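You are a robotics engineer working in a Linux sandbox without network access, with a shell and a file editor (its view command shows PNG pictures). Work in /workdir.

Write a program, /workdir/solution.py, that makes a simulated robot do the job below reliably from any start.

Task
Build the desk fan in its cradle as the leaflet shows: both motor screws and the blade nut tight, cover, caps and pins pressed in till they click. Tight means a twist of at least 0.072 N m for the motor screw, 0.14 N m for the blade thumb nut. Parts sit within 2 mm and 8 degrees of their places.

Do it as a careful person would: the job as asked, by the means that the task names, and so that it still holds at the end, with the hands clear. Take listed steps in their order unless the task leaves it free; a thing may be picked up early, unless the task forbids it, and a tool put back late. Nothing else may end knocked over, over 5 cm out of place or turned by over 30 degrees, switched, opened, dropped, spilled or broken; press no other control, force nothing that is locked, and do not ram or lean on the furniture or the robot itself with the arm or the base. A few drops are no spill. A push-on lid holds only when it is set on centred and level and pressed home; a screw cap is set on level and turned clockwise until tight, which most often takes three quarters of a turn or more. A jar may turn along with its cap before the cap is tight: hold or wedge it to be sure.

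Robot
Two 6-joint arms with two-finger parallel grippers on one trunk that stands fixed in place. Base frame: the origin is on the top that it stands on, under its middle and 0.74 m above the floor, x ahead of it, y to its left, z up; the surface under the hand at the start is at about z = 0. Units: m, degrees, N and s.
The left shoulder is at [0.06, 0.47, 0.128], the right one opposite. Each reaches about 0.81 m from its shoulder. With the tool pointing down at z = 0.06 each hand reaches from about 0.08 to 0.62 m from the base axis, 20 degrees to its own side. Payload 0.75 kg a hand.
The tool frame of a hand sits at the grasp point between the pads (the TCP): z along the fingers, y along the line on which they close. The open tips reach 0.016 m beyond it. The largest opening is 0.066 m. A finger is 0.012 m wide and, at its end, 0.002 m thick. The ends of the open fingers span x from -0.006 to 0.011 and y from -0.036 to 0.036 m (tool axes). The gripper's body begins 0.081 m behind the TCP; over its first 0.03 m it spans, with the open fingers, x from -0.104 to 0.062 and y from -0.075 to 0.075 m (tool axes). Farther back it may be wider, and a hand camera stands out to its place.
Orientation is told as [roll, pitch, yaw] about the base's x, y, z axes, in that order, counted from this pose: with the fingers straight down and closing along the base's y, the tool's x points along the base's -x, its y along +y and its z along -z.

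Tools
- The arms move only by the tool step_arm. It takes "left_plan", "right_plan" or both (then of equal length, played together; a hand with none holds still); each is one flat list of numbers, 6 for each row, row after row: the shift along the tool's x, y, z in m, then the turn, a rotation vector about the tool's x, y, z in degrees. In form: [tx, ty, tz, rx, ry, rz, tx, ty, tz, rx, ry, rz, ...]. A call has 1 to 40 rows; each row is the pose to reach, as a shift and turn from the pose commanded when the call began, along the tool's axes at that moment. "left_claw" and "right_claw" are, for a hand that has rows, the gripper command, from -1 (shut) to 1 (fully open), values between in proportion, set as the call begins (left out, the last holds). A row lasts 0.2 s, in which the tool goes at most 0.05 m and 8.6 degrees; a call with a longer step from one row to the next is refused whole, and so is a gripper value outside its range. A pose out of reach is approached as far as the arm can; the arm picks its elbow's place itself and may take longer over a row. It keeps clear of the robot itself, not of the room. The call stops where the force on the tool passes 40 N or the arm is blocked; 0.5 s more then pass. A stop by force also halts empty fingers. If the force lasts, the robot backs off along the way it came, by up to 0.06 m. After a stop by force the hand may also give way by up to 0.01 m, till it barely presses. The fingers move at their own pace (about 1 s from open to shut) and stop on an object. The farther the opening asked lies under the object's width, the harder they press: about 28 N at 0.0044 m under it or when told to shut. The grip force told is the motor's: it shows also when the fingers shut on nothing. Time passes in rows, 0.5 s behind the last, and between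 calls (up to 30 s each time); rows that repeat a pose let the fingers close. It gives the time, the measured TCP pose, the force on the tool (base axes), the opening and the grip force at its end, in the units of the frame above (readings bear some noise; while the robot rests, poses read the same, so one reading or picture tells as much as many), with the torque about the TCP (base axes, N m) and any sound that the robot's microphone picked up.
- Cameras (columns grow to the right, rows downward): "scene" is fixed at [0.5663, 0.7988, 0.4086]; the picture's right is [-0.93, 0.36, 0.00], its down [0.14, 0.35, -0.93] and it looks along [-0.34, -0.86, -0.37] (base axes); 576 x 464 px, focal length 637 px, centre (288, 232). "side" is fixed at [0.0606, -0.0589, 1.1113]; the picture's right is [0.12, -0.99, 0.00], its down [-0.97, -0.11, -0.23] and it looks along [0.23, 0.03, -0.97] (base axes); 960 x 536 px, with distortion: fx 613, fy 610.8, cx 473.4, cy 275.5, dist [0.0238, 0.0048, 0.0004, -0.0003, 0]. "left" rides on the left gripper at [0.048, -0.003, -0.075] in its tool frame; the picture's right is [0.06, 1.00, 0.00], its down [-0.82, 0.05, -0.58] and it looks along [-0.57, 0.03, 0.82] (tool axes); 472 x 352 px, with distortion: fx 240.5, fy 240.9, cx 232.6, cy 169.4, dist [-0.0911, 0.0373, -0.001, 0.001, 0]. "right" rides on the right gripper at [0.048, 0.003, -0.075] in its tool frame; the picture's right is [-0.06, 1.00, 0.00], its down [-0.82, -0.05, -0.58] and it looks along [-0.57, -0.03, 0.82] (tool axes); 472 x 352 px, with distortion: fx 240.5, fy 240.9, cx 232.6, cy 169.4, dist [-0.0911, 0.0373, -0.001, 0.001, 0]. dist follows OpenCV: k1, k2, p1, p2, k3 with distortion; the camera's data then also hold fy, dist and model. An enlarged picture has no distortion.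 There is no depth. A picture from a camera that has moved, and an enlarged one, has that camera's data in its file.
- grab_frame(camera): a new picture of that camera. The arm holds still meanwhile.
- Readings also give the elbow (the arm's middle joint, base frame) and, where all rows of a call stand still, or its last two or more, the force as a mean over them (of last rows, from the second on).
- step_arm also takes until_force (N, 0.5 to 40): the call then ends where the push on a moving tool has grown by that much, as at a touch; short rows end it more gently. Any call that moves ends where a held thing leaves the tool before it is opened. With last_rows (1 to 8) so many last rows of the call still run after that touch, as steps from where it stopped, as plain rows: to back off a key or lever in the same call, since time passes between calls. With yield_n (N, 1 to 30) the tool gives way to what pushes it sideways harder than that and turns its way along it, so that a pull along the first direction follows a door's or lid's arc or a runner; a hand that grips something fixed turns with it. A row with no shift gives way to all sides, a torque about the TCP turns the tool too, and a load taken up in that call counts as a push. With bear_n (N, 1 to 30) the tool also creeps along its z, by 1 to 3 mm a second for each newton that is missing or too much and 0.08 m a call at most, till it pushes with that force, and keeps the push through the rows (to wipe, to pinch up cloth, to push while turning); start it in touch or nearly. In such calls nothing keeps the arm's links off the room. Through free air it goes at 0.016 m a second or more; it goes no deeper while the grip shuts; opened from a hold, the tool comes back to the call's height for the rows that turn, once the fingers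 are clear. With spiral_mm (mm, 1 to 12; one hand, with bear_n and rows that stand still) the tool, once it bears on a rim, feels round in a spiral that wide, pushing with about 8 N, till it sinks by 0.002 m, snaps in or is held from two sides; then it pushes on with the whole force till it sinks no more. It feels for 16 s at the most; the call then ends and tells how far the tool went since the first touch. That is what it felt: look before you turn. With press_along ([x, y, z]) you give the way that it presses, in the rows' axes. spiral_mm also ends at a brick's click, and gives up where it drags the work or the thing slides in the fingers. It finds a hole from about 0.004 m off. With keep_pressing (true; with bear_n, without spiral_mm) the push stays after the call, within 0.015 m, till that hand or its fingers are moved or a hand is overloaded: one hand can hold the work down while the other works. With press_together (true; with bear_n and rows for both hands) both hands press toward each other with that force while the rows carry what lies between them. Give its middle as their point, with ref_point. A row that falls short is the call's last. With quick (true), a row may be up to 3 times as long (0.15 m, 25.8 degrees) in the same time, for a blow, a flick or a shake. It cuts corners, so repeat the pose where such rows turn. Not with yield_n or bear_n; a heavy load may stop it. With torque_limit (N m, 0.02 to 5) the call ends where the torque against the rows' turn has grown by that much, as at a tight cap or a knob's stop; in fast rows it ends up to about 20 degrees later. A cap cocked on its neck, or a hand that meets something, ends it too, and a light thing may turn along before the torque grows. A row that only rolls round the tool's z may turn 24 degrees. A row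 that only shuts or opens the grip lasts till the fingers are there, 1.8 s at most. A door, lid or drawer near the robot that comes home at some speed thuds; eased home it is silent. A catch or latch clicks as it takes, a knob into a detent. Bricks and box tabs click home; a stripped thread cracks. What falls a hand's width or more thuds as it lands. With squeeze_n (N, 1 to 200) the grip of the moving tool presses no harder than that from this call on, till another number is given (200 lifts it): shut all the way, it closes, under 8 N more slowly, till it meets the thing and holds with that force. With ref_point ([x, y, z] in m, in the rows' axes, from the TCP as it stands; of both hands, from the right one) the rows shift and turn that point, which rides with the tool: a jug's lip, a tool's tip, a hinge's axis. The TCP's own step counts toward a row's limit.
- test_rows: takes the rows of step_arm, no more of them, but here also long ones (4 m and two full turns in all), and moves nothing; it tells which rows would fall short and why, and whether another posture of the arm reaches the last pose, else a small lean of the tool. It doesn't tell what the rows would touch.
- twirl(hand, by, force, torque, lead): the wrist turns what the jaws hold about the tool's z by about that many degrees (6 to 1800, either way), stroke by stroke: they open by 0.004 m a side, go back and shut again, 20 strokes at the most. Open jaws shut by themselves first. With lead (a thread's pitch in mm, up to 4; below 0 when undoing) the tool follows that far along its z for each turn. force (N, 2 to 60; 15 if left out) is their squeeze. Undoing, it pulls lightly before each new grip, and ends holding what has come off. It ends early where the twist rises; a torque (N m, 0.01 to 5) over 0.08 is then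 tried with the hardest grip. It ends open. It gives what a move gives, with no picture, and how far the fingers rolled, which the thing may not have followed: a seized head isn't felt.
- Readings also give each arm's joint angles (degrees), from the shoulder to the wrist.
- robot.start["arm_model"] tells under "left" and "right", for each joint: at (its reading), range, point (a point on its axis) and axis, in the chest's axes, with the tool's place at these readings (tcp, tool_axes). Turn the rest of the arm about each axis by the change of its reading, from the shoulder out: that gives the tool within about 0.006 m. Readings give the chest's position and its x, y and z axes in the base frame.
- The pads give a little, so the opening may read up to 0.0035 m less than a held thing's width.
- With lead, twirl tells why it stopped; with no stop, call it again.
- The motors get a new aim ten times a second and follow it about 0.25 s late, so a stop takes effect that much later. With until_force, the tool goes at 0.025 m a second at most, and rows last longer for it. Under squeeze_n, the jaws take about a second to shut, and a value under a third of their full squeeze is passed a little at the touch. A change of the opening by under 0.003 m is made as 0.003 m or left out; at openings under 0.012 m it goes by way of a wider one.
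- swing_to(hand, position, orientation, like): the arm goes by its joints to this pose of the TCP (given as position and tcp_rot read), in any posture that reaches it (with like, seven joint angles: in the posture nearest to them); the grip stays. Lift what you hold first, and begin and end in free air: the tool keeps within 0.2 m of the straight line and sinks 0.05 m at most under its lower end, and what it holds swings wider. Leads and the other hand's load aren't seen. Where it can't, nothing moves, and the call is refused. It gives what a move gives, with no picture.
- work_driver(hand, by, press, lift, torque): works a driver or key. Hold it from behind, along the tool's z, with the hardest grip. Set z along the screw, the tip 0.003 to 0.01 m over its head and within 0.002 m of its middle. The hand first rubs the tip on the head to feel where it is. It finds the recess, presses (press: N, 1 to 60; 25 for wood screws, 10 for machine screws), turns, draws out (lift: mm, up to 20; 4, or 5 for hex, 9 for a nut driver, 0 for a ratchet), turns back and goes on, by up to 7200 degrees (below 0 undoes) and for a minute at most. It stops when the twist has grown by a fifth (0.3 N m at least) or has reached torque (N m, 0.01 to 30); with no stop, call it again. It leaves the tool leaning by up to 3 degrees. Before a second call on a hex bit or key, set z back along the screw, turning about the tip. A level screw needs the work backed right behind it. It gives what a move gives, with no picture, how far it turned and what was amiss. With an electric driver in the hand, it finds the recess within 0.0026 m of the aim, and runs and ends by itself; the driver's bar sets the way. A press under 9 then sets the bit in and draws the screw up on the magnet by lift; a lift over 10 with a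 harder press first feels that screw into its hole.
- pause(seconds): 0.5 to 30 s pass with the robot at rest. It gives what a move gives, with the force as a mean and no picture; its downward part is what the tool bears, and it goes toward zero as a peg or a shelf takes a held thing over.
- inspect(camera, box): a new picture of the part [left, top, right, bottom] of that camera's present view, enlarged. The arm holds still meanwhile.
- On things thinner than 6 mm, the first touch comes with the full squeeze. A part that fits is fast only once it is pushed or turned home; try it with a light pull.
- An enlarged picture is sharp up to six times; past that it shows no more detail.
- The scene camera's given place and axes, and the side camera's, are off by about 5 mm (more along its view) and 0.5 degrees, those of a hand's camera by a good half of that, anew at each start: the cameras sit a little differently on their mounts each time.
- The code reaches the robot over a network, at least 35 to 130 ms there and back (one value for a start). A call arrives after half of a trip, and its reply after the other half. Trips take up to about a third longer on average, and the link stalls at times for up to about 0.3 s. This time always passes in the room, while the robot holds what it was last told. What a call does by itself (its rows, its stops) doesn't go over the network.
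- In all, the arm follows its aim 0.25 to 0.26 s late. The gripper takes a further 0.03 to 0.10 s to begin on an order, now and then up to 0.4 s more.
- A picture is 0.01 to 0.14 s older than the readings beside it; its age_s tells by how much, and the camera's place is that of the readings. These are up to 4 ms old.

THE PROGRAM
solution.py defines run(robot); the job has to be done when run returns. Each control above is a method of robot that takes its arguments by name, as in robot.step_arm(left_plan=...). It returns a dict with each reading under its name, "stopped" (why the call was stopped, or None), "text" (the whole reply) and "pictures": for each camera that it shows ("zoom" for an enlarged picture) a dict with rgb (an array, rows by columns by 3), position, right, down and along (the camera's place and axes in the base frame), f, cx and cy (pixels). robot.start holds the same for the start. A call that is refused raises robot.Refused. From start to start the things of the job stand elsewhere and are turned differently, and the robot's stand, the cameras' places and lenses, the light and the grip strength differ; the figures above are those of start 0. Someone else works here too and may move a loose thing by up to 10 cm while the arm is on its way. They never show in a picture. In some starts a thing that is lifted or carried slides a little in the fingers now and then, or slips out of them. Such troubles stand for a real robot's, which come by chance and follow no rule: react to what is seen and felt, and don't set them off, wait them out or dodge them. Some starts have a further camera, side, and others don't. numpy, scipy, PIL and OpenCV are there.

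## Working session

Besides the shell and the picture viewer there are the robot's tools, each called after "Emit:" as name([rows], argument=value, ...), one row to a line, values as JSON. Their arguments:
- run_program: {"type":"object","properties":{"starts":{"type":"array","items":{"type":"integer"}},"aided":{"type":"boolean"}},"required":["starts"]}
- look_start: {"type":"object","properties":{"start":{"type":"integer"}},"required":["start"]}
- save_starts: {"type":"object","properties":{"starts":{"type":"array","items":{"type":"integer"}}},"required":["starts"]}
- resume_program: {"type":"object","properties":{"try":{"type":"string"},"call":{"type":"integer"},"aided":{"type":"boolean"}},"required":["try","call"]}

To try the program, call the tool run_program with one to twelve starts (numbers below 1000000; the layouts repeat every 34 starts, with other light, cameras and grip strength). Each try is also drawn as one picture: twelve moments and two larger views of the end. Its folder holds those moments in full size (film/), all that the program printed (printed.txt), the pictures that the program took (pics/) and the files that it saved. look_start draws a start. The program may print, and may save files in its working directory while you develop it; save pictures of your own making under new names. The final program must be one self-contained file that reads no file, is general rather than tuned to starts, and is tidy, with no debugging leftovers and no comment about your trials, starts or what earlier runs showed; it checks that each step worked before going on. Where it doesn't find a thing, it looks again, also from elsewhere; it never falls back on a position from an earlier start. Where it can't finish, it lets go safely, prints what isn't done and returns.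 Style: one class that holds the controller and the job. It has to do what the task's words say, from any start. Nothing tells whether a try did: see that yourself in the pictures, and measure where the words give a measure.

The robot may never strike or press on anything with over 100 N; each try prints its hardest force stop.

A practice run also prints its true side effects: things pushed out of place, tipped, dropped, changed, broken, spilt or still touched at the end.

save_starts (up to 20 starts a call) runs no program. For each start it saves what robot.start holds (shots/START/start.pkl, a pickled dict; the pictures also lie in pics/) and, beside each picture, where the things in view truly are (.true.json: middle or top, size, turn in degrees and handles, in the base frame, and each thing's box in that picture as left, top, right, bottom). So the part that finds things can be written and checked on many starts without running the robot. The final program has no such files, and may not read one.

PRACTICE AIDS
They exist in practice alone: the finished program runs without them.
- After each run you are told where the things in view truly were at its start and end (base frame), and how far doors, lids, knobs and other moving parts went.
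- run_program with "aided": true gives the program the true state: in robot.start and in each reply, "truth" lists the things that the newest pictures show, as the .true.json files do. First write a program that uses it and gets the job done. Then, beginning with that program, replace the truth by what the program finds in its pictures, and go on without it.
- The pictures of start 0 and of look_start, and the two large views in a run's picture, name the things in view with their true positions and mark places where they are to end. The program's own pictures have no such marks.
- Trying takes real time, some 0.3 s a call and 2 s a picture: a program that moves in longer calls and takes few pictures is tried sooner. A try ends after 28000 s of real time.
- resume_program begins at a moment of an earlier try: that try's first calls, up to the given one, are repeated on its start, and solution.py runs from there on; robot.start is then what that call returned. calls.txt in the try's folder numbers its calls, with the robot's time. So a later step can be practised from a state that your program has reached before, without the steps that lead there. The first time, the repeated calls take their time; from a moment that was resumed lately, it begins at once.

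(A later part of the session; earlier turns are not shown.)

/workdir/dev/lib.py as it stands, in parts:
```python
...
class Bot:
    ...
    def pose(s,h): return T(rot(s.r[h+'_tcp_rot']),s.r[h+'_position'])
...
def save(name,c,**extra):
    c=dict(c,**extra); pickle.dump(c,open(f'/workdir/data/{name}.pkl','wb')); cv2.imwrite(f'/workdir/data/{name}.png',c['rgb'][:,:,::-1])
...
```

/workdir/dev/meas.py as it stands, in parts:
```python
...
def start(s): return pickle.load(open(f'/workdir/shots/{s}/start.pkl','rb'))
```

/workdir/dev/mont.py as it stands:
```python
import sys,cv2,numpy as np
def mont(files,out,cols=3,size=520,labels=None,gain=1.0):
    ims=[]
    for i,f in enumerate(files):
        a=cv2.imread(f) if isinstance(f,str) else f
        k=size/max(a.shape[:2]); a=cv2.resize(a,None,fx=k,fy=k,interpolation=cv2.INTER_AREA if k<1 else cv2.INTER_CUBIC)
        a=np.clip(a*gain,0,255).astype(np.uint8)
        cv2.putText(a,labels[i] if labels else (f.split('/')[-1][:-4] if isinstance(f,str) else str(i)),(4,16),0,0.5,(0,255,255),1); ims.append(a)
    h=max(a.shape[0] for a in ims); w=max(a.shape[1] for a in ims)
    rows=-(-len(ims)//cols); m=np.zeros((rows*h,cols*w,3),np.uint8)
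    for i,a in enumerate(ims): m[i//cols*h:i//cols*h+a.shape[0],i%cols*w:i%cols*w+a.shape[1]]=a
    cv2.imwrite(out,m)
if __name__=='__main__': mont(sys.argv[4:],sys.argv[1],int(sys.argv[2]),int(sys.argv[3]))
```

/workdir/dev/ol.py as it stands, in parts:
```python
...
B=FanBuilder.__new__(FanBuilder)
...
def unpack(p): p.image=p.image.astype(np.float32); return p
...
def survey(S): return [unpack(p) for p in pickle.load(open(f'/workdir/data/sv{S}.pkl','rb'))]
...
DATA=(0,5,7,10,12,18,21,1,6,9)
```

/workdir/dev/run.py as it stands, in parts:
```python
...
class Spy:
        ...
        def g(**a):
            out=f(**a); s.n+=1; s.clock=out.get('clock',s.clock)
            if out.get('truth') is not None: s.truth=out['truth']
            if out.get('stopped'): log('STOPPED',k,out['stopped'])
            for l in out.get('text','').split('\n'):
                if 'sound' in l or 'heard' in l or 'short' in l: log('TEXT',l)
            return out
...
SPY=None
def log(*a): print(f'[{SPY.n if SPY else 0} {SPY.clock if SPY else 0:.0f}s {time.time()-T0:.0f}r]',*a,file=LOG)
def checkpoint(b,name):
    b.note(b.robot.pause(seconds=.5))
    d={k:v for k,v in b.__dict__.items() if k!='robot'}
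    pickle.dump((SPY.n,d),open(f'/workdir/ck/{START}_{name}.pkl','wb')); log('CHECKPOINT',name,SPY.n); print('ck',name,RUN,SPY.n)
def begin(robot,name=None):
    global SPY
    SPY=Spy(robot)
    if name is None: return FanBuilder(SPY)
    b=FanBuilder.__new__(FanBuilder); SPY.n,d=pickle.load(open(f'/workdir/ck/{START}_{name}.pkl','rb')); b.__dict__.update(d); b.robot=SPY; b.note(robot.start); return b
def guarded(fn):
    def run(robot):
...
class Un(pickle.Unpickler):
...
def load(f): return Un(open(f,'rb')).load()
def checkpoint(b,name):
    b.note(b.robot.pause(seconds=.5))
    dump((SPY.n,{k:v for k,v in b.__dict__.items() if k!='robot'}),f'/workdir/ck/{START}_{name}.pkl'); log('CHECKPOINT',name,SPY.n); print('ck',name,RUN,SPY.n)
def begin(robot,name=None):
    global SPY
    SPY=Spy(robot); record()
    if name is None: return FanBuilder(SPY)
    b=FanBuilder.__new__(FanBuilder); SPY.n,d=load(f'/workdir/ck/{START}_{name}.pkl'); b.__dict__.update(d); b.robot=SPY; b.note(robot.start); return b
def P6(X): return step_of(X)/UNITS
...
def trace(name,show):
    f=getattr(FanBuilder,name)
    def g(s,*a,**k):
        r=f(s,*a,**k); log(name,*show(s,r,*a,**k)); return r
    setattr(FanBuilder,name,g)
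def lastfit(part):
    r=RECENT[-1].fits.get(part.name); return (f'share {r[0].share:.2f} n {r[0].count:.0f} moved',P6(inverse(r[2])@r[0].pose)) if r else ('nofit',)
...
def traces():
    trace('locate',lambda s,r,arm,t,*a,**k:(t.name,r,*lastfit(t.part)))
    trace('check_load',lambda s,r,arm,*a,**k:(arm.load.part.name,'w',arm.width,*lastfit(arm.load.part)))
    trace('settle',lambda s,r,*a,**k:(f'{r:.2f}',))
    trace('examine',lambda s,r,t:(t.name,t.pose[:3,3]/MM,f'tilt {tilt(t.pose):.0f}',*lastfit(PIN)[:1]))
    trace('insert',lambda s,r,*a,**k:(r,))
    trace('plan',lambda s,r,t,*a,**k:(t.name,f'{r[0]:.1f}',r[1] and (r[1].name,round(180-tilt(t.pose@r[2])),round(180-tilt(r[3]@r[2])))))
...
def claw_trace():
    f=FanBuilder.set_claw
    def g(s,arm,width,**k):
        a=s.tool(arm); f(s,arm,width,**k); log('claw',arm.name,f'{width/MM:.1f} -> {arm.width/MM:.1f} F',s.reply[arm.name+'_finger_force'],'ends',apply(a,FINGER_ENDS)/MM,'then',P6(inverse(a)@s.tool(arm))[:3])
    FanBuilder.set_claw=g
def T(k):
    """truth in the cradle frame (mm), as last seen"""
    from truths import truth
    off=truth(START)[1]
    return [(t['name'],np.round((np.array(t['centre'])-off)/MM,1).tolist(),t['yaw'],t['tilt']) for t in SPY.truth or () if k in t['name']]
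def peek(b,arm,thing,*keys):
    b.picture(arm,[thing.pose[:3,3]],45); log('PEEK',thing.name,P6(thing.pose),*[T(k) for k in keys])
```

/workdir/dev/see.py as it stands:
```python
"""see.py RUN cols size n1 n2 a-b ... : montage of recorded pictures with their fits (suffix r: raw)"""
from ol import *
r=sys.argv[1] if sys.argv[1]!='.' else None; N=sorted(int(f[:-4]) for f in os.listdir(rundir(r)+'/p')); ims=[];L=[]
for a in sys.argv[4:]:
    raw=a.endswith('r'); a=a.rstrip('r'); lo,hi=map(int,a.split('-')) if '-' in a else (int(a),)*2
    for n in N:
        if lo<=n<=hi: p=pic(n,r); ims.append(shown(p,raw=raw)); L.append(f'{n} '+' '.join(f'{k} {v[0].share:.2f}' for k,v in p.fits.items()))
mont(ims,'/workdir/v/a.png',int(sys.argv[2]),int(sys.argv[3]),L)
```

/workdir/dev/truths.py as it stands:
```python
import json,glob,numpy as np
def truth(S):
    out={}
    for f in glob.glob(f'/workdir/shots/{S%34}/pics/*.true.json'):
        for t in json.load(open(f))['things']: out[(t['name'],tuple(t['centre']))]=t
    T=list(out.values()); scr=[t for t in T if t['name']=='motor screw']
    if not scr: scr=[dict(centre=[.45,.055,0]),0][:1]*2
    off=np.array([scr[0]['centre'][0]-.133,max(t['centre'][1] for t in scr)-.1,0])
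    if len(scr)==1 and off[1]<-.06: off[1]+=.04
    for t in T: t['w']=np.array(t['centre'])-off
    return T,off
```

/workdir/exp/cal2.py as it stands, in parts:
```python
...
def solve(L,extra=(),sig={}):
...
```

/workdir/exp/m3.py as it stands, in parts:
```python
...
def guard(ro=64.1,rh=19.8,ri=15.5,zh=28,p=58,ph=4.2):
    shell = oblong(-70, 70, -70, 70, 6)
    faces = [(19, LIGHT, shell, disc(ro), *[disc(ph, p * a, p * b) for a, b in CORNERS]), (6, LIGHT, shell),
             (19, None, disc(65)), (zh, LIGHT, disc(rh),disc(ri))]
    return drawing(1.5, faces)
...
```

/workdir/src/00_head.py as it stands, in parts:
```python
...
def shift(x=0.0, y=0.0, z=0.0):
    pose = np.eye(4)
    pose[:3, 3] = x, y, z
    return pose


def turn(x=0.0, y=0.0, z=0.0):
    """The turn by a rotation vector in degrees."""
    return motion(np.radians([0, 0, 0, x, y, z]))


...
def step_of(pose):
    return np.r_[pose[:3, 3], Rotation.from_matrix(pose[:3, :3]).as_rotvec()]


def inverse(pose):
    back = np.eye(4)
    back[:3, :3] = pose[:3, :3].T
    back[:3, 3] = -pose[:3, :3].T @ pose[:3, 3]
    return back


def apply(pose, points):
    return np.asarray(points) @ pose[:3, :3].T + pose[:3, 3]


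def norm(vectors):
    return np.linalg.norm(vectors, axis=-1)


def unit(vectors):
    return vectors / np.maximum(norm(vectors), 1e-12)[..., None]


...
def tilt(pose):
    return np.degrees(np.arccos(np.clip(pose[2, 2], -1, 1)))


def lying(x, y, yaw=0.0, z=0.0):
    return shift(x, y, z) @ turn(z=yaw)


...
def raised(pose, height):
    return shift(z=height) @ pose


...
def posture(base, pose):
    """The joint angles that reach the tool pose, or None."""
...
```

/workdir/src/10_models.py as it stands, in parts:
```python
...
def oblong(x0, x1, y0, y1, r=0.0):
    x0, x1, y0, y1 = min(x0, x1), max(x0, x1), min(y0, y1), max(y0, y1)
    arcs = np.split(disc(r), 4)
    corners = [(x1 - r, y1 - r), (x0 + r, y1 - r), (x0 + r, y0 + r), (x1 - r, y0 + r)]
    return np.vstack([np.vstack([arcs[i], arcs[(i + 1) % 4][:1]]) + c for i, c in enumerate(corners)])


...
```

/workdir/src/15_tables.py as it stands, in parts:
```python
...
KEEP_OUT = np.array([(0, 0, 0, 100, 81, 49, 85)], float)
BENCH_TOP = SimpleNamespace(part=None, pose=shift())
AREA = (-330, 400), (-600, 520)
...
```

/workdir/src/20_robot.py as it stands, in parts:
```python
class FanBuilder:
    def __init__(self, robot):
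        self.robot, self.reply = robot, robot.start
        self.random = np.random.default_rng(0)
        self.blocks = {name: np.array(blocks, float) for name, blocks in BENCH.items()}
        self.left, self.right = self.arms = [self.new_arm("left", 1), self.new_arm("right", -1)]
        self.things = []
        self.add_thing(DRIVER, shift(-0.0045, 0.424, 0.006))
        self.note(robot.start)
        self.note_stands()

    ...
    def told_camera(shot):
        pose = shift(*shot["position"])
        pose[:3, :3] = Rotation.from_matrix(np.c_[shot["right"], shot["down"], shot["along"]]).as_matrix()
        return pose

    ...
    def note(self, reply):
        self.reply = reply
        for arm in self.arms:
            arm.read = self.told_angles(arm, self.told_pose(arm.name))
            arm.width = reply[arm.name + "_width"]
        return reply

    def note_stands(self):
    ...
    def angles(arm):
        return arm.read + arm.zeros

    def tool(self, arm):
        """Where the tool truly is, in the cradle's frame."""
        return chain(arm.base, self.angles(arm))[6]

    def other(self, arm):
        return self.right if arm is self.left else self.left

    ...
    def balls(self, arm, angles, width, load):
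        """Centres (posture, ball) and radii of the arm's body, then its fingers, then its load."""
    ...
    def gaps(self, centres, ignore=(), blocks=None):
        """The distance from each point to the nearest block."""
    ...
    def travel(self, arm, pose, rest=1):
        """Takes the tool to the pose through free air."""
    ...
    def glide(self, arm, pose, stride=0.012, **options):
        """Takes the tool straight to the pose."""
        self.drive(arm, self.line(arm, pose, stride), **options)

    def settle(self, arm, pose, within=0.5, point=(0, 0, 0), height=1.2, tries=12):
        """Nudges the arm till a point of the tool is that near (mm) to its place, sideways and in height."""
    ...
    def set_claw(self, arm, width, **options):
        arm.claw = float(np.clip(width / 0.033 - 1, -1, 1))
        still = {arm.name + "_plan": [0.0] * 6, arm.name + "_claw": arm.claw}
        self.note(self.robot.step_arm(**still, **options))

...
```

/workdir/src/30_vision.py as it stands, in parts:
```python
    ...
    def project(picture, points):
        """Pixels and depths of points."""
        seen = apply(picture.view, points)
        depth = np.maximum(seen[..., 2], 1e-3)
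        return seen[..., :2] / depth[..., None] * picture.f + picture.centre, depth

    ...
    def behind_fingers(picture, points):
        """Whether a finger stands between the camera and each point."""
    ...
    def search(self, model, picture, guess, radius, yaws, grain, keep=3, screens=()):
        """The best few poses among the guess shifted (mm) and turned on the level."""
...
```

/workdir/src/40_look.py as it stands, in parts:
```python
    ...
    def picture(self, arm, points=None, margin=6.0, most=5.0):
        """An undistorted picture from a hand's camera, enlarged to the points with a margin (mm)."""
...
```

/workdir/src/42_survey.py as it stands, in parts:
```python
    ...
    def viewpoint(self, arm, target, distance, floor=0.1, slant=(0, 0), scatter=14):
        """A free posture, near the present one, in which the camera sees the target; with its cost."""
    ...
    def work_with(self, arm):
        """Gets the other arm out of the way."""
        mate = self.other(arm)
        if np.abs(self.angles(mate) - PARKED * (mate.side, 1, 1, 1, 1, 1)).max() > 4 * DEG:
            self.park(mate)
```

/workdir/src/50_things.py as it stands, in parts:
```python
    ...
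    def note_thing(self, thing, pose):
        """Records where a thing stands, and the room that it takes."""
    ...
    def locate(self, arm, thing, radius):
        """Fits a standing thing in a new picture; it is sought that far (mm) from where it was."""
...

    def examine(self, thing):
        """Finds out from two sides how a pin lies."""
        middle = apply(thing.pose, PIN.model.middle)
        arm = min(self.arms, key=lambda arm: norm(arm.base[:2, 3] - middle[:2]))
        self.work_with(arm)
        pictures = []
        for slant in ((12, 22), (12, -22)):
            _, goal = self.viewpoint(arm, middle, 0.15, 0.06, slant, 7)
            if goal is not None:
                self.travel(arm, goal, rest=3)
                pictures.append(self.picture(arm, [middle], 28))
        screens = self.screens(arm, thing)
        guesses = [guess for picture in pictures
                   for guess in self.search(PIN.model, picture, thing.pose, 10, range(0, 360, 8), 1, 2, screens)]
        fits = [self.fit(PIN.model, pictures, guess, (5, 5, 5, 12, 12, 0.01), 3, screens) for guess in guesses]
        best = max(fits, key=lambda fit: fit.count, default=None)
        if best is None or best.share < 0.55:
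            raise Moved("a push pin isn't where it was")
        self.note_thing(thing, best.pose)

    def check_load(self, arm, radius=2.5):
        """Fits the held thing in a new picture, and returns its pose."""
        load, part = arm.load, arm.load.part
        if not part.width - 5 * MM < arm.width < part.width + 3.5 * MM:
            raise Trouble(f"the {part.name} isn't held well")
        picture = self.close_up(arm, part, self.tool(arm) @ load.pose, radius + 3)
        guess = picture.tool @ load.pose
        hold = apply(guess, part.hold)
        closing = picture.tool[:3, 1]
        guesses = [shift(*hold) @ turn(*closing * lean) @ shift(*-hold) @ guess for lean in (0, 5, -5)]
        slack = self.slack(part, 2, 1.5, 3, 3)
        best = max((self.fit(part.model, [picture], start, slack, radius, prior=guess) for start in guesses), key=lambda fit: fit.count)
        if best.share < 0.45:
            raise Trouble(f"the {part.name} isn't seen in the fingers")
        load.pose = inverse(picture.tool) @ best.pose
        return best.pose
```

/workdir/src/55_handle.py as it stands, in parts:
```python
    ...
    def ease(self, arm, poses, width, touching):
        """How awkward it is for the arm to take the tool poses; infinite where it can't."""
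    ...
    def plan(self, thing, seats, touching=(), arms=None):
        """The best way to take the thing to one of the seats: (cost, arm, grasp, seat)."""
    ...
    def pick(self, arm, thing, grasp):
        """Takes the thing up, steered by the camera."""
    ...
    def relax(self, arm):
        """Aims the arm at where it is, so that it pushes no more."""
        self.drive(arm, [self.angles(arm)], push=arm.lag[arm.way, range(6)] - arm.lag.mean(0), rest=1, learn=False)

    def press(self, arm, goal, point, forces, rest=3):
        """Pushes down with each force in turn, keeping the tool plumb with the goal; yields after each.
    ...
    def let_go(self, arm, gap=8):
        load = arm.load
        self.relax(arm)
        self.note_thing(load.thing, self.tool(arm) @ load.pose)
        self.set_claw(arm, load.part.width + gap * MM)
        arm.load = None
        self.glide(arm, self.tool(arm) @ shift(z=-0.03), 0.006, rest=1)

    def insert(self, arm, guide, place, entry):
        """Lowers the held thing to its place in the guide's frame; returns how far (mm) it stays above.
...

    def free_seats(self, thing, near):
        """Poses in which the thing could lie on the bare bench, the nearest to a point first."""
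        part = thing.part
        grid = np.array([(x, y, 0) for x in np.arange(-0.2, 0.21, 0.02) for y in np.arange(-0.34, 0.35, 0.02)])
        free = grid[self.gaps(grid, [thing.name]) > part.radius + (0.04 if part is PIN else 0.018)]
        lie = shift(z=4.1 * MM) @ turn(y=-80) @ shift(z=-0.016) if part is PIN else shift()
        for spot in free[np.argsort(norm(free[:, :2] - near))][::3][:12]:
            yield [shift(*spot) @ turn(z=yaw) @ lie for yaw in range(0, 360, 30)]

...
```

```bash
cd /workdir; cp -r src data/src_bak2; python3 - <<'E'
import re
s=open('src/50_things.py').read()
a=s.index('    def examine(self, thing):'); b=s.index('    def check_load')
s=s[:a]+'''    def pin_fits(self, picture, middle, radius, screens=(), lies=PIN_LIES):
        """The best few fits of a pin that lies any way round near a point."""
        guesses = []
        for height, lean in lies:
            lie = shift(*middle[:2], height * MM) @ turn(y=lean) @ shift(z=-0.016)
            guesses += self.search(PIN.model, picture, lie, radius, range(0, 360, 8) if lean < 180 else (0,), 1, 2, screens)
        fits = [self.fit(PIN.model, [picture], guess, PIN_SLACK, 2.5, screens) for guess in guesses]
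        return sorted(fits, key=lambda fit: -fit.count)[:3]

    def pin_seen(self, pictures, middle, radius, screens=()):
        """The pose of the pin that all the pictures show near a point, or None."""
        best = (0.68, None)
        for rough in [fit for picture in pictures for fit in self.pin_fits(picture, middle, radius, screens)]:
            fits = [self.fit(PIN.model, [picture], rough.pose, PIN_SLACK, 3, screens) for picture in pictures]
            fits = [self.fit(PIN.model, [picture], fit.pose, PIN_SLACK, 1, screens) for picture, fit in zip(pictures, fits)]
            apart = step_of(inverse(fits[0].pose) @ fits[-1].pose)[3:5]
            share = np.mean([fit.share for fit in fits]) - max(norm(apart) / DEG - 8, 0) / 100
            if share > best[0] and min(fit.count for fit in fits) > 30:
                best = (share, fits)
        if best[1] is None:
            return None
        middles = np.array([apply(fit.pose, PIN.model.middle) for fit in best[1]])
        rays = unit(middles - [inverse(picture.view)[:3, 3] for picture in pictures])
        weights = np.eye(3) - 0.9 * rays[:, :, None] * rays[:, None]
        middle = np.linalg.solve(weights.sum(0), np.einsum("nij,nj->i", weights, middles))
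        x, y, z = unit(sum(fit.pose[:3, 2] for fit in best[1]))
        lie = turn(z=np.degrees(np.arctan2(y, x))) @ turn(y=np.degrees(np.arccos(z)))
        return shift(*middle) @ lie @ shift(*-PIN.model.middle)

    def examine(self, middle, radius=9):
        """Finds out from two sides how a pin lies near a point; None if there is none."""
        arm = min(self.arms, key=lambda arm: norm(arm.base[:2, 3] - middle[:2]))
        self.work_with(arm)
        pictures = []
        for slant in ((12, 22), (12, -22)):
            _, goal = self.viewpoint(arm, middle, 0.15, 0.06, slant, 7)
            if goal is not None:
                self.travel(arm, goal, rest=3)
                pictures.append(self.picture(arm, [middle], radius + 19))
        return self.pin_seen(pictures, middle, radius) if pictures else None

'''+s[b:]
open('src/50_things.py','w').write(s)
s=open('src/15_tables.py').read()
s=s.replace('BENCH_TOP =','''# How a pin may lie: the height of its middle (mm) and the tilt of its axis.
PIN_LIES = (5, 80), (13, 80), (8, 97), (16, 180)
PIN_SLACK = 6, 6, 6, 14, 14, 0.01
BENCH_TOP =''')
open('src/15_tables.py','w').write(s)
E
time dev/py <<'E'
rng=np.random.default_rng(0)
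for S in DATA[2:]:
    out=[]
    for k,(t,ps) in enumerate(pickle.load(open(f'/workdir/data/pins{S}.pkl','rb'))):
        [unpack(p) for p in ps]; t0=time.time()
        X=B.pin_seen(ps[:2],np.r_[t['w'][:2]+rng.normal(0,.002,2),.005],9)
        if X is None: out.append('None'); continue
        e=(apply(X,(0,0,.016))-t['w'])/MM
        out.append(f'{len(ps)} e({e[0]:.1f},{e[1]:.1f},{e[2]:.1f}) t{tilt(X)-t["tilt"]:.0f} {time.time()-t0:.1f}s')
    print(S,*out,sep=' | ')
E
```

```text
7 | 3 e(0.4,-0.3,0.6) t1 1.4s | 3 e(-0.1,-1.1,1.3) t1 1.4s | 3 e(0.9,-0.4,0.6) t0 1.4s | 3 e(-0.3,-0.0,1.3) t-1 1.4s
10 | 3 e(0.3,0.0,0.6) t1 1.4s | 3 e(-0.1,-0.1,1.2) t0 1.4s | 3 e(-0.3,-0.8,0.9) t1 1.4s | 3 e(-0.2,-0.6,0.5) t0 1.4s
12 | 3 e(-0.0,-0.0,1.4) t1 1.4s | 3 e(-0.0,-0.8,0.9) t1 1.4s | 3 e(0.2,-1.1,0.9) t1 1.4s | 3 e(0.3,-0.6,1.6) t-2 1.5s
18 | 3 e(0.2,0.2,0.0) t1 1.5s | 3 e(1.0,0.1,-0.0) t1 1.5s | 3 e(2.1,0.1,2.0) t-1 1.5s | 3 e(2.9,-0.3,-0.5) t-1 1.6s
21 | 3 e(-0.1,-0.8,1.1) t0 1.5s | 3 e(0.6,-0.1,0.8) t1 1.5s | 3 e(0.5,0.5,1.6) t-3 1.5s | 3 e(-0.1,-0.5,1.3) t-1 1.7s
1 | 3 e(0.3,-0.3,0.1) t1 1.6s | 3 e(-0.3,-0.8,0.6) t-1 1.8s | 3 e(0.0,-0.2,0.9) t1 1.9s | 3 e(0.5,-0.4,1.7) t1 1.8s
6 | 3 e(0.9,-0.4,0.4) t-1 1.7s | 3 e(-0.2,-0.1,0.9) t1 1.6s | 3 e(-0.2,-0.1,1.1) t1 1.6s | 3 e(1.0,-0.9,1.0) t-1 1.5s
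9 | 3 e(0.9,0.5,0.0) t-1 1.5s | None | 3 e(0.7,-0.8,0.7) t0 1.6s | 3 e(-0.3,-1.4,3.0) t-2 1.5s
real	0m49.253s
user	0m47.945s
sys	0m1.285s
```

```bash
cd /workdir; python3 - <<'E'
s=open('src/20_robot.py').read()
s=s.replace('''        self.reply = reply
        for arm in self.arms:
            arm.read''','''        self.reply = reply
        self.heard.append(reply.get("heard") or "")
        for arm in self.arms:
            arm.read''')
s=s.replace("        self.things = []\n","        self.things, self.heard = [], []\n")
open('src/20_robot.py','w').write(s)
s=open('src/55_handle.py').read()
s=s.replace('''    def free_seats(''','''    def thumb(self, thing, top, forces):
        """Presses on a point of the thing with shut fingers till it snaps in; tells whether it did."""
        spot = apply(thing.pose, np.array(top) * MM)
        ways = [(arm, lying(*spot[:2], yaw, spot[2]) @ DOWN @ shift(*-FINGER_ENDS)) for arm in self.arms for yaw in range(0, 360, 30)]
        near = [other.name for other in self.things if other.fitted] + [thing.name]
        arm, goal = min(ways, key=lambda way: self.ease(way[0], [way[1], raised(way[1], 0.03)], 0, near)
                        + np.abs(self.angles(way[0]) - PARKED * (way[0].side, 1, 1, 1, 1, 1)).max() * -0.3)
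        self.work_with(arm)
        self.set_claw(arm, 0)
        self.travel(arm, raised(goal, 0.025), rest=2)
        if self.locate(arm, thing, 2):
            goal = shift(*apply(thing.pose, np.array(top) * MM) - spot) @ goal
        self.settle(arm, raised(goal, 0.005), 0.8, FINGER_ENDS)
        count = len(self.heard)
        for height in self.press(arm, goal, FINGER_ENDS, forces):
            log('f h', round(height, 1), self.heard[-1], self.reply[arm.name + '_contact_force'])
            if any(self.heard[count:]):
                break
        self.relax(arm)
        self.glide(arm, raised(self.tool(arm), 0.03), 0.006, rest=1)
        return any(self.heard[count:])

    def free_seats(''')
open('src/55_handle.py','w').write(s)
s=open('dev/run.py').read()
s=s.replace("b.__dict__.update(d); b.robot=SPY; b.note(robot.start); return b\ndef P6","b.heard=[]; b.__dict__.update(d); b.robot=SPY; b.note(robot.start); b.note_stands(); return b\ndef P6")
s=s.replace("""    trace('examine',lambda s,r,t:(t.name,t.pose[:3,3]/MM,f'tilt {tilt(t.pose):.0f}',*lastfit(PIN)[:1]))""","""    trace('examine',lambda s,r,m,*a,**k:(m/MM,'->',None) if r is None else (m/MM,'->',apply(r,PIN.model.middle)/MM,f'tilt {tilt(r):.0f}',*lastfit(PIN)[:1]))""")
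open('dev/run.py','w').write(s)
E
cat > solution.py <<'E'
import sys; sys.path.insert(0,'/workdir/dev')
from run import *
import run as R
@guarded
def run(robot):
    b=begin(robot,'guard'); traces(); claw_trace()
    for t in b.things:
        t.fitted=t.part in (HOUSING,MOTOR,SCREW,ROTOR,NUT,BATTERY,BOARD,COVER,WHEEL,GUARD)
    pins=[t for t in b.things if t.part is PIN]; guard=b.the(GUARD)
    for t in pins:
        X=b.examine(apply(t.pose,PIN.model.middle))
        b.note_thing(t,X)
    checkpoint(b,'pins_seen')
    for t in pins:
        seats=[guard.pose@shift(.0582,.0582,.0015)@turn(z=y) for y in range(0,360,15)]
        b.plan(t,seats,[x.name for x in b.things if x.fitted])
    t=pins[2]
    seats=[guard.pose@shift(.0582,-.0582,.0015)@turn(z=y) for y in range(0,360,15)]
    cost,arm,grasp,seat=b.plan(t,seats,[x.name for x in b.things if x.fitted])
    place=inverse(guard.pose)@seat
    b.pick(arm,t,grasp); log(T('pin'))
    b.insert(arm,guard,place,17.5); peek(b,arm,guard,'pin')
    b.let_go(arm); peek(b,arm,t,'pin')
    checkpoint(b,'pin_in')
    log('thumb',b.thumb(t,(0,0,32),range(3,24,2))); peek(b,arm,t,'pin')
E
```

```text
(no output)
```

Emit:
resume_program(try="047_start5", call=628, aided=true)

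```text
start 5: the program ran to its end; ended at 965 s after 41 calls; force stops 0; side effects: df pin is still touched; picture: runs/054_start5/film.png
truly, at the start (base frame, m): desk fan housing middle [0.185, 0.204, 0.024], turned 61.0 degrees; eared motor middle [0.203, -0.015, 0.023], turned 95.0 degrees; fan rotor middle [0.533, -0.358, 0.005], turned 110.0 degrees; battery pack middle [0.549, 0.274, 0.009], turned 50.0 degrees; speed board middle [0.397, -0.226, 0.014], turned -54.0 degrees; front guard middle [0.136, -0.197, 0.014], turned -141.0 degrees; motor screw middle [0.45, 0.055, 0.03], turned 0.0 degrees; motor screw middle [0.45, 0.015, 0.03], turned 0.0 degrees; push pin middle [0.272, -0.04, 0.013], turned -72.0 degrees; push pin middle [0.318, -0.262, 0.005], turned -94.0 degrees; push pin middle [0.453, -0.278, 0.005], turned 177.0 degrees; push pin middle [0.327, -0.295, 0.005], turned -84.0 degrees; blade thumb nut middle [0.446, 0.133, 0.007], turned 83.0 degrees; battery cover middle [0.208, -0.532, 0.01], turned -120.0 degrees; speed wheel cap middle [0.359, -0.491, 0.007], turned -148.0 degrees; hub cap middle [0.348, -0.405, 0.005], turned -113.0 degrees
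truly, at the end (base frame, m): desk fan housing middle [0.316, -0.045, 0.032], turned 0.0 degrees; eared motor middle [0.316, -0.017, 0.034], turned 0.0 degrees; fan rotor middle [0.314, -0.017, 0.043], turned 23.0 degrees; front guard middle [0.316, -0.017, 0.063], turned 0.0 degrees; motor screw middle [0.45, 0.015, 0.03], turned 0.0 degrees; push pin middle [0.137, -0.046, 0.005], turned -89.0 degrees; push pin middle [0.318, -0.262, 0.005], turned -94.0 degrees; push pin middle [0.467, -0.289, 0.017], turned -44.0 degrees; push pin middle [0.327, -0.295, 0.005], turned -84.0 degrees; blade thumb nut middle [0.316, -0.017, 0.055], turned 90.0 degrees; battery cover middle [0.316, -0.116, 0.059], turned 0.0 degrees; speed wheel cap middle [0.354, -0.118, 0.076], turned -180.0 degrees; hub cap middle [0.348, -0.405, 0.005], turned -113.0 degrees; electric cross screwdriver middle [0.31, 0.382, 0.159], turned 0.0 degrees; way bar (green end pushed in: it drives in; red: o middle [0.311, 0.376, 0.109], slid to 0.005 (shut -0.005, open 0.005); electric cross screwdriver shaft middle [0.312, 0.38, 0.055], turned to -3044.3 degrees (shut 0.0, open 360.0)
truly, parts that move: way bar (green end pushed in: it drives in; red: o slides from -5 (shut) to 5 (open) mm: 5 at the start, 5 to 5 on the way, 5 at the end; electric cross screwdriver shaft turns from 0 (shut) to 360 (open) degrees: -3044.3 at the start, -3044.3 to -3044.3 on the way, -3044.3 at the end
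ck pins_seen 054_start5 645
Traceback (most recent call last):
  File "/workdir/dev/run.py", line 88, in run
    try: fn(robot)
  File "solution.py", line 21, in run
    b.pick(arm,t,grasp); log(T('pin'))
  File "fan", line 1266, in pick
    self.check_load(arm)
  File "/workdir/dev/run.py", line 82, in g
    r=f(s,*a,**k); log(name,*show(s,r,*a,**k)); return r
  File "fan", line 1177, in check_load
    raise Trouble(f"the {part.name} isn't held well")
run.Trouble: the push pin isn't held well
```

```bash
cd /workdir; dev/lg 70
```

```text
[632 904s 6r] examine [-179.95   -0.77    4.23] -> [-179.98   -1.27    5.  ] tilt 80 share 0.92 n 135 moved
[636 914s 12r] examine [   1. -217.    5.] -> [   1.67 -217.14    6.31] tilt 79 share 0.94 n 137 moved
[640 922s 16r] examine [ 136. -233.    5.] -> [ 137.36 -232.8     6.16] tilt 81 share 0.93 n 139 moved
[644 930s 21r] examine [  10. -250.    5.] -> [  10.69 -250.52    5.51] tilt 81 share 0.94 n 139 moved
[645 932s 21r] CHECKPOINT pins_seen 645
[645 932s 21r] plan push pin 8 inf None
[645 932s 22r] plan push pin 9 11.0 ('right', 40, 39)
[645 932s 22r] plan push pin 10 12.7 ('right', 30, 51)
[645 932s 23r] plan push pin 11 13.8 ('right', 40, 41)
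[645 932s 23r] plan push pin 10 12.6 ('right', 30, 51)
[646 936s 24r] claw right 22.9 -> 22.8 F 0.1 ends [   2.73 -231.24   52.13] then [-0.31 -0.04 -0.46]
[648 942s 27r] locate push pin 10 True share 0.90 n 105 moved [-0.11  0.07 -0.67  0.79  0.25 -0.  ]
[650 944s 28r] locate push pin 10 True share 0.94 n 104 moved [ 0.06 -0.39  0.9  -0.7   0.07 -0.  ]
[662 955s 32r] settle 21.31
[667 962s 34r] settle 20.61
[668 963s 35r] claw right 0.0 -> 4.2 F 32.8 ends [ 145.45 -244.25    5.  ] then [ 0.42  2.87 -0.07]
[669 965s 35r] Traceback (most recent call last):
  File "/workdir/dev/run.py", line 88, in run
    try: fn(robot)
  File "solution.py", line 21, in run
    b.pick(arm,t,grasp); log(T('pin'))
  File "fan", line 1266, in pick
    self.check_load(arm)
  File "/workdir/dev/run.py", line 82, in g
    r=f(s,*a,**k); log(name,*show(s,r,*a,**k)); return r
  File "fan", line 1177, in check_load
    raise Trouble(f"the {part.name} isn't held well")
run.Trouble: the push pin isn't held well
```

```bash
cd /workdir; tail -25 runs/054_start5/calls.txt | cut -c1-260; cd dev; python3 see.py . 2 500 648 650 && echo ok
```

```text
645 932.5 s pause
646 935.6 s step_arm
647 942.2 s step_arm
648 942.2 s inspect
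649 943.7 s step_arm
650 943.7 s inspect
651 944.7 s step_arm
652 945.7 s step_arm
653 946.7 s step_arm
654 947.6 s step_arm
655 948.6 s step_arm
656 949.6 s step_arm
657 950.5 s step_arm
658 951.5 s step_arm
659 952.5 s step_arm
660 953.4 s step_arm
661 954.4 s step_arm
662 955.4 s step_arm
663 957.4 s step_arm
664 958.5 s step_arm
665 959.7 s step_arm
666 960.9 s step_arm
667 962.0 s step_arm
668 963.0 s step_arm
669 964.6 s step_arm
ok
```

View /workdir/runs/054_start5/film.png

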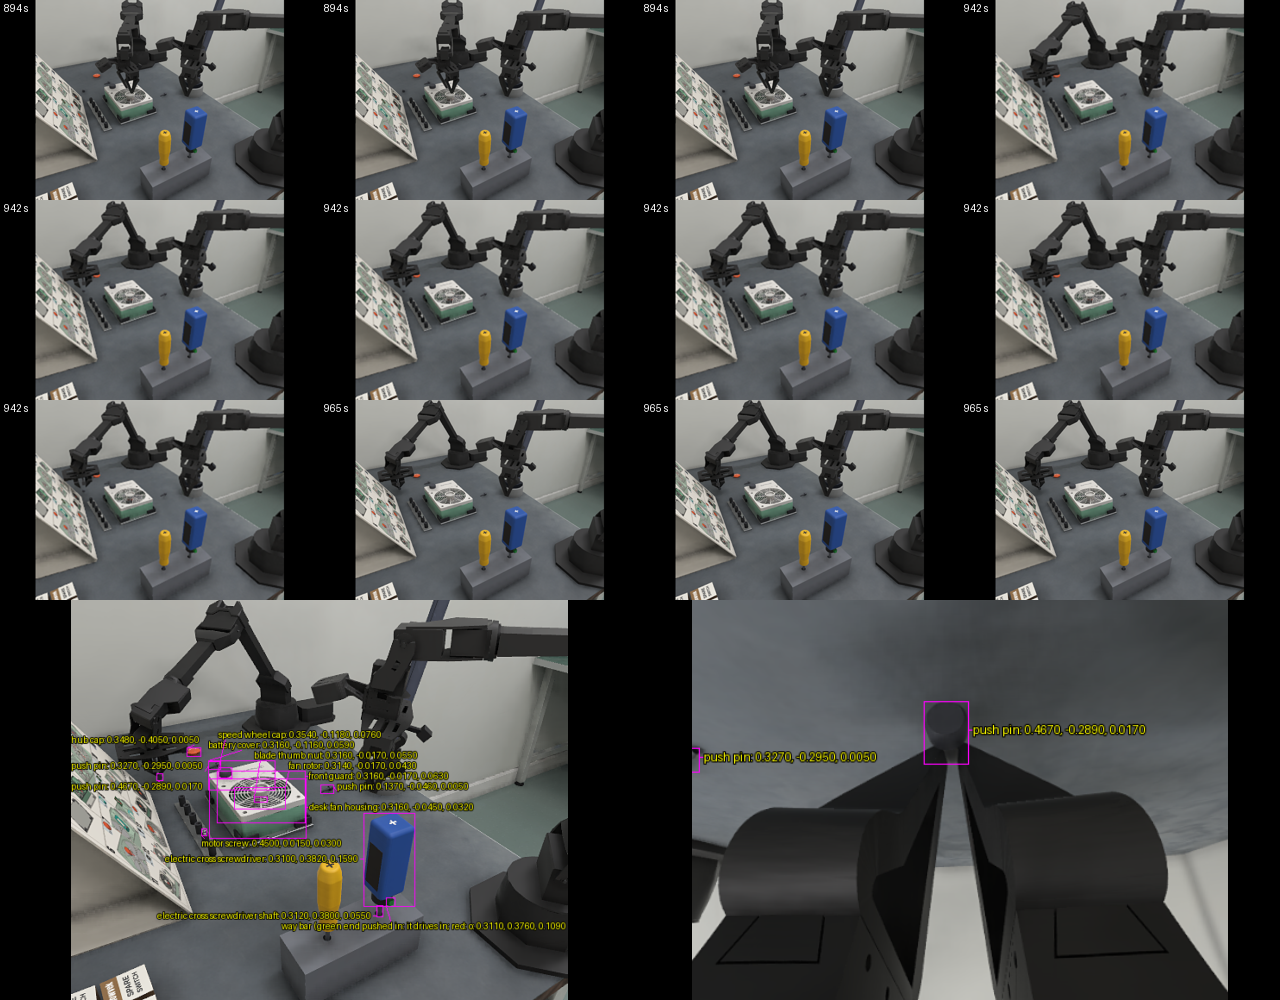

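```bash
cd /workdir; cat > solution.py <<'E'
import sys; sys.path.insert(0,'/workdir/dev')
from run import *
import run as R
@guarded
def run(robot):
    b=begin(robot,'pins_seen'); a=b.right
    log(robot.start['text'][:900])
    log('read',a.read/DEG,'tool',P6(b.tool(a)),'ends',apply(b.tool(a),FINGER_ENDS)/MM)
    t=[t for t in b.things if t.part is PIN][2]; guard=b.the(GUARD)
    seats=[guard.pose@shift(.0582,-.0582,.0015)@turn(z=y) for y in range(0,360,15)]
    cost,arm,grasp,seat=b.plan(t,seats,[x.name for x in b.things if x.fitted])
    G=t.pose@grasp@shift(z=-.011); log('want',(posture(a.base,G)-a.zeros)/DEG,apply(G,FINGER_ENDS)/MM,G[:3,:3])
    c,r=b.balls(a,b.angles(a),a.width,None); g=b.gaps(c[0])-r; i=np.argsort(g)[:4]; log(i,g[i]/MM,c[0][i]/MM)
    import PIL.Image
    PIL.Image.fromarray(b.robot.inspect(camera='scene',box=[0,60,240,250])['pictures']['zoom']['rgb']).save('/workdir/v/a.png')
E
```

```text
(no output)
```

Emit:
resume_program(try="054_start5", call=655)

```text
start 5: the program ran to its end; ended at 949 s after 1 calls; force stops 0; side effects: df leaflet is still touched; picture: runs/055_start5/film.png
truly, at the start (base frame, m): desk fan housing middle [0.185, 0.204, 0.024], turned 61.0 degrees; eared motor middle [0.203, -0.015, 0.023], turned 95.0 degrees; fan rotor middle [0.533, -0.358, 0.005], turned 110.0 degrees; battery pack middle [0.549, 0.274, 0.009], turned 50.0 degrees; speed board middle [0.397, -0.226, 0.014], turned -54.0 degrees; front guard middle [0.136, -0.197, 0.014], turned -141.0 degrees; motor screw middle [0.45, 0.055, 0.03], turned 0.0 degrees; motor screw middle [0.45, 0.015, 0.03], turned 0.0 degrees; push pin middle [0.272, -0.04, 0.013], turned -72.0 degrees; push pin middle [0.318, -0.262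, 0.005], turned -94.0 degrees; push pin middle [0.453, -0.278, 0.005], turned 177.0 degrees; push pin middle [0.327, -0.295, 0.005], turned -84.0 degrees; blade thumb nut middle [0.446, 0.133, 0.007], turned 83.0 degrees; battery cover middle [0.208, -0.532, 0.01], turned -120.0 degrees; speed wheel cap middle [0.359, -0.491, 0.007], turned -148.0 degrees; hub cap middle [0.348, -0.405, 0.005], turned -113.0 degrees
truly, at the end (base frame, m): desk fan housing middle [0.316, -0.045, 0.032], turned 0.0 degrees; eared motor middle [0.316, -0.017, 0.034], turned 0.0 degrees; fan rotor middle [0.314, -0.017, 0.043], turned 23.0 degrees; front guard middle [0.316, -0.017, 0.063], turned 0.0 degrees; motor screw middle [0.45, 0.015, 0.03], turned 0.0 degrees; push pin middle [0.137, -0.046, 0.005], turned -89.0 degrees; push pin middle [0.318, -0.262, 0.005], turned -94.0 degrees; push pin middle [0.453, -0.278, 0.005], turned 177.0 degrees; push pin middle [0.327, -0.295, 0.005], turned -84.0 degrees; blade thumb nut middle [0.316, -0.017, 0.055], turned 90.0 degrees; battery cover middle [0.316, -0.116, 0.059], turned 0.0 degrees; speed wheel cap middle [0.354, -0.118, 0.076], turned -180.0 degrees; hub cap middle [0.348, -0.405, 0.005], turned -113.0 degrees; electric cross screwdriver middle [0.31, 0.382, 0.159], turned 0.0 degrees; way bar (green end pushed in: it drives in; red: o middle [0.311, 0.376, 0.109], slid to 0.005 (shut -0.005, open 0.005); electric cross screwdriver shaft middle [0.312, 0.38, 0.055], turned to -3044.3 degrees (shut 0.0, open 360.0)
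truly, parts that move: way bar (green end pushed in: it drives in; red: o slides from -5 (shut) to 5 (open) mm: 5 at the start, 5 to 5 on the way, 5 at the end; electric cross screwdriver shaft turns from 0 (shut) to 360 (open) degrees: -3044.3 at the start, -3044.3 to -3044.3 on the way, -3044.3 at the end
```

```bash
cd /workdir; dev/lg 70
```

```text
[645 949s 14r] clock: 948.6
left_position: [0.2402, 0.2565, 0.2143]
left_tcp_rot: [1.1, -8.4, -48.7]
left_contact_force: [0.2, 0.2, 0.3]
left_wrist_torque: [0.0, -0.04, 0.02]
left_width: 0.0452
left_finger_force: 0.1
left_joint angles: [50.8, -20.5, 0.0, 113.9, -1.4, 78.2, 2.4]
left_elbow: [0.029, 0.5079, 0.4301]
right_position: [0.448, -0.2618, 0.0297]
right_tcp_rot: [-3.6, -28.5, -97.0]
right_contact_force: [-5.1, 4.7, 13.8]
right_wrist_torque: [0.49, -1.67, 0.54]
right_width: 0.0228
right_finger_force: 0.1
right_joint angles: [36.2, 38.9, 0.0, 74.4, -17.7, 89.6, 137.8]
right_elbow: [0.25, -0.3308, 0.324]
right joints allow a turn about the tool's z of: [30.0, -310.0]
chest position: [0.0, 0.0002, 0.1281]
chest axes: [[1.0, 0.0, 0.0002], [0.0, 1.0, -0.0001], [-0.0002, 0.0001, 1.0]]
[645 949s 14r] read [ 36.15  38.95  74.42 -17.72  89.6  137.82] tool [ 135.01 -207.67   32.21  112.94  108.64  -29.67] ends [ 134.85 -212.96   16.81]
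[645 949s 14r] want [ 35.24  39.44  74.19 -17.85  89.82 138.02] [ 138.09 -220.01   14.3 ] [[ 0.05  1.   -0.03]
 [ 0.86 -0.06 -0.5 ]
 [-0.5   0.   -0.87]]
[645 949s 14r] [ 0 35 34 36] [-1.7   3.6   3.95  4.7 ] [[-211.14 -379.39  213.3 ]
 [ 147.26 -212.69   18.15]
 [ 147.14 -215.73   19.88]
 [ 147.39 -209.65   16.42]]
```

View /workdir/v/a.png

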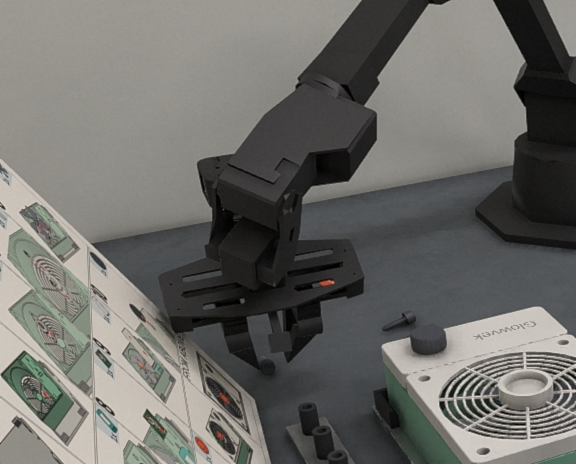

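```bash
cd /workdir; dev/py <<'E'
from truths import truth
ims=[];L=[]
for S in (0,5,1,2,3,6,7,9,10,12,18,21):
    st=pickle.load(open(f'/workdir/shots/{S}/start.pkl','rb')); off=truth(S)[1]; s=st['pictures']['scene']
    C=shift(*-off)@FanBuilder.told_camera(s); p=SimpleNamespace(view=inverse(C),f=s['f'],centre=np.array([s['cx'],s['cy']]))
    im=s['rgb'][:,:,::-1].copy()
    Q=np.array([(208,-230,0),(208,220,0),(368,220,270),(368,-230,270)])*MM
    cv2.polylines(im,[np.round(B.project(p,Q)[0]).astype(np.int32)],True,(0,0,255),1)
    Q=np.array([(-79.5,-111.5,8),(79.5,-111.5,8),(79.5,111.5,8),(-79.5,111.5,8)])*MM
    cv2.polylines(im,[np.round(B.project(p,Q)[0]).astype(np.int32)],True,(0,255,0),1)
    ims.append(im); L.append(f'{S} {off[:2]/MM}')
mont(ims,'/workdir/v/a.png',4,400,L)
E
```

```text
(no output)
```

View /workdir/v/a.png

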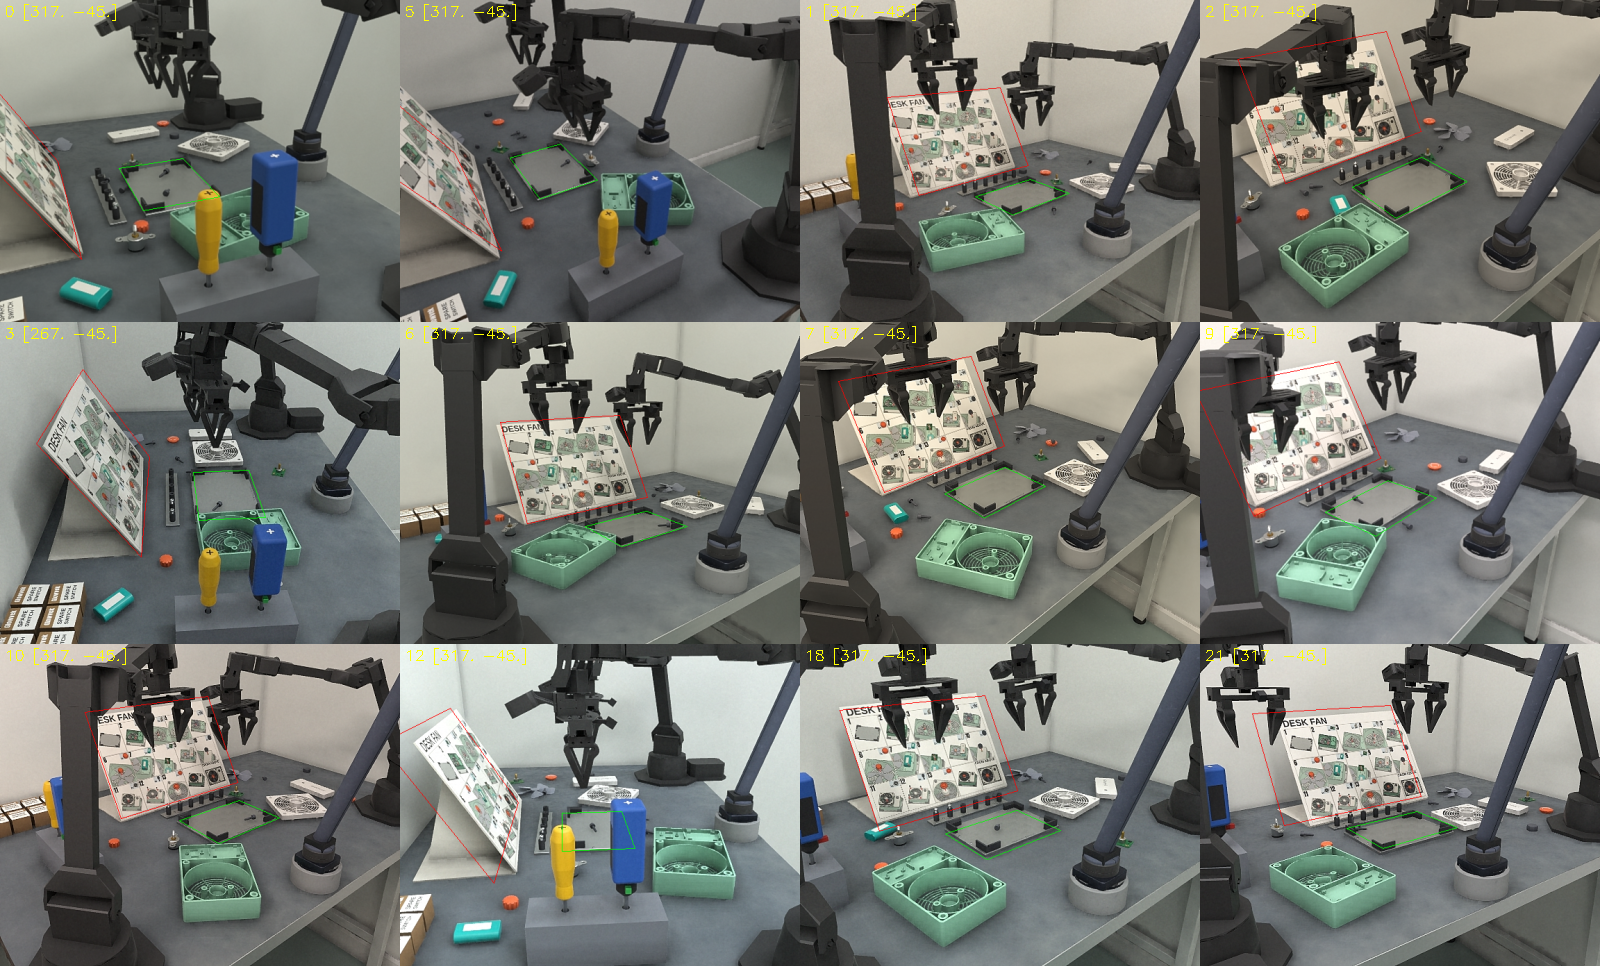

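```bash
cd /workdir; cat >> dev/ol.py <<'E'
def mosaic(P,z,xr=(-330,420),yr=(-600,600),cell=2.0):
    xs=np.arange(xr[1],xr[0],-cell); ys=np.arange(yr[1],yr[0],-cell)
    G=np.stack(np.meshgrid(xs,ys,indexing='ij'),-1); Q=np.concatenate([G,np.full(G.shape[:2]+(1,),z)],-1)*MM
    out=np.zeros(G.shape[:2]+(3,),np.uint8); best=np.zeros(G.shape[:2])
    for p in P:
        u,d=B.project(p,Q); h,w=p.image.shape[:2]; C=inverse(p.view)[:3,3]
        ok=(u[...,0]>1)&(u[...,1]>1)&(u[...,0]<w-2)&(u[...,1]<h-2)&(d>.02)
        ok[ok]=~B.behind_fingers(p,Q[ok]); v=ok*unit(C-Q)[...,2]
        im=cv2.remap(cv2.GaussianBlur(p.image,(0,0),max(.3,cell*MM*p.f/C[2]*.35)),u.astype(np.float32),None,cv2.INTER_LINEAR); m=v>best; out[m]=np.clip(im[m][:,::-1],0,255); best[m]=v[m]
    return out,lambda x,y:(int(round((yr[1]-y)/cell)),int(round((xr[1]-x)/cell)))
def draw_blocks(im,px,blocks,col=(0,0,255)):
    for x,y,yaw,a,b_,r,top in blocks:
        Q=apply(lying(x,y,yaw),np.c_[oblong(-a,a,-b_,b_,r),np.zeros(76)]); cv2.polylines(im,[np.array([px(*q[:2]) for q in Q],np.int32)],True,col,1)
E
dev/py <<'E'
ims=[]
for S in DATA:
    im,px=mosaic(survey(S),0,(-130,450),(-330,620),2.5)
    for k in ('leaflet','spares','stand','rack','plate'): draw_blocks(im,px,BENCH[k][:1])
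    ims.append(im)
mont(ims,'/workdir/v/a.png',4,400,[str(s) for s in DATA])
E
```

```text
(no output)
```

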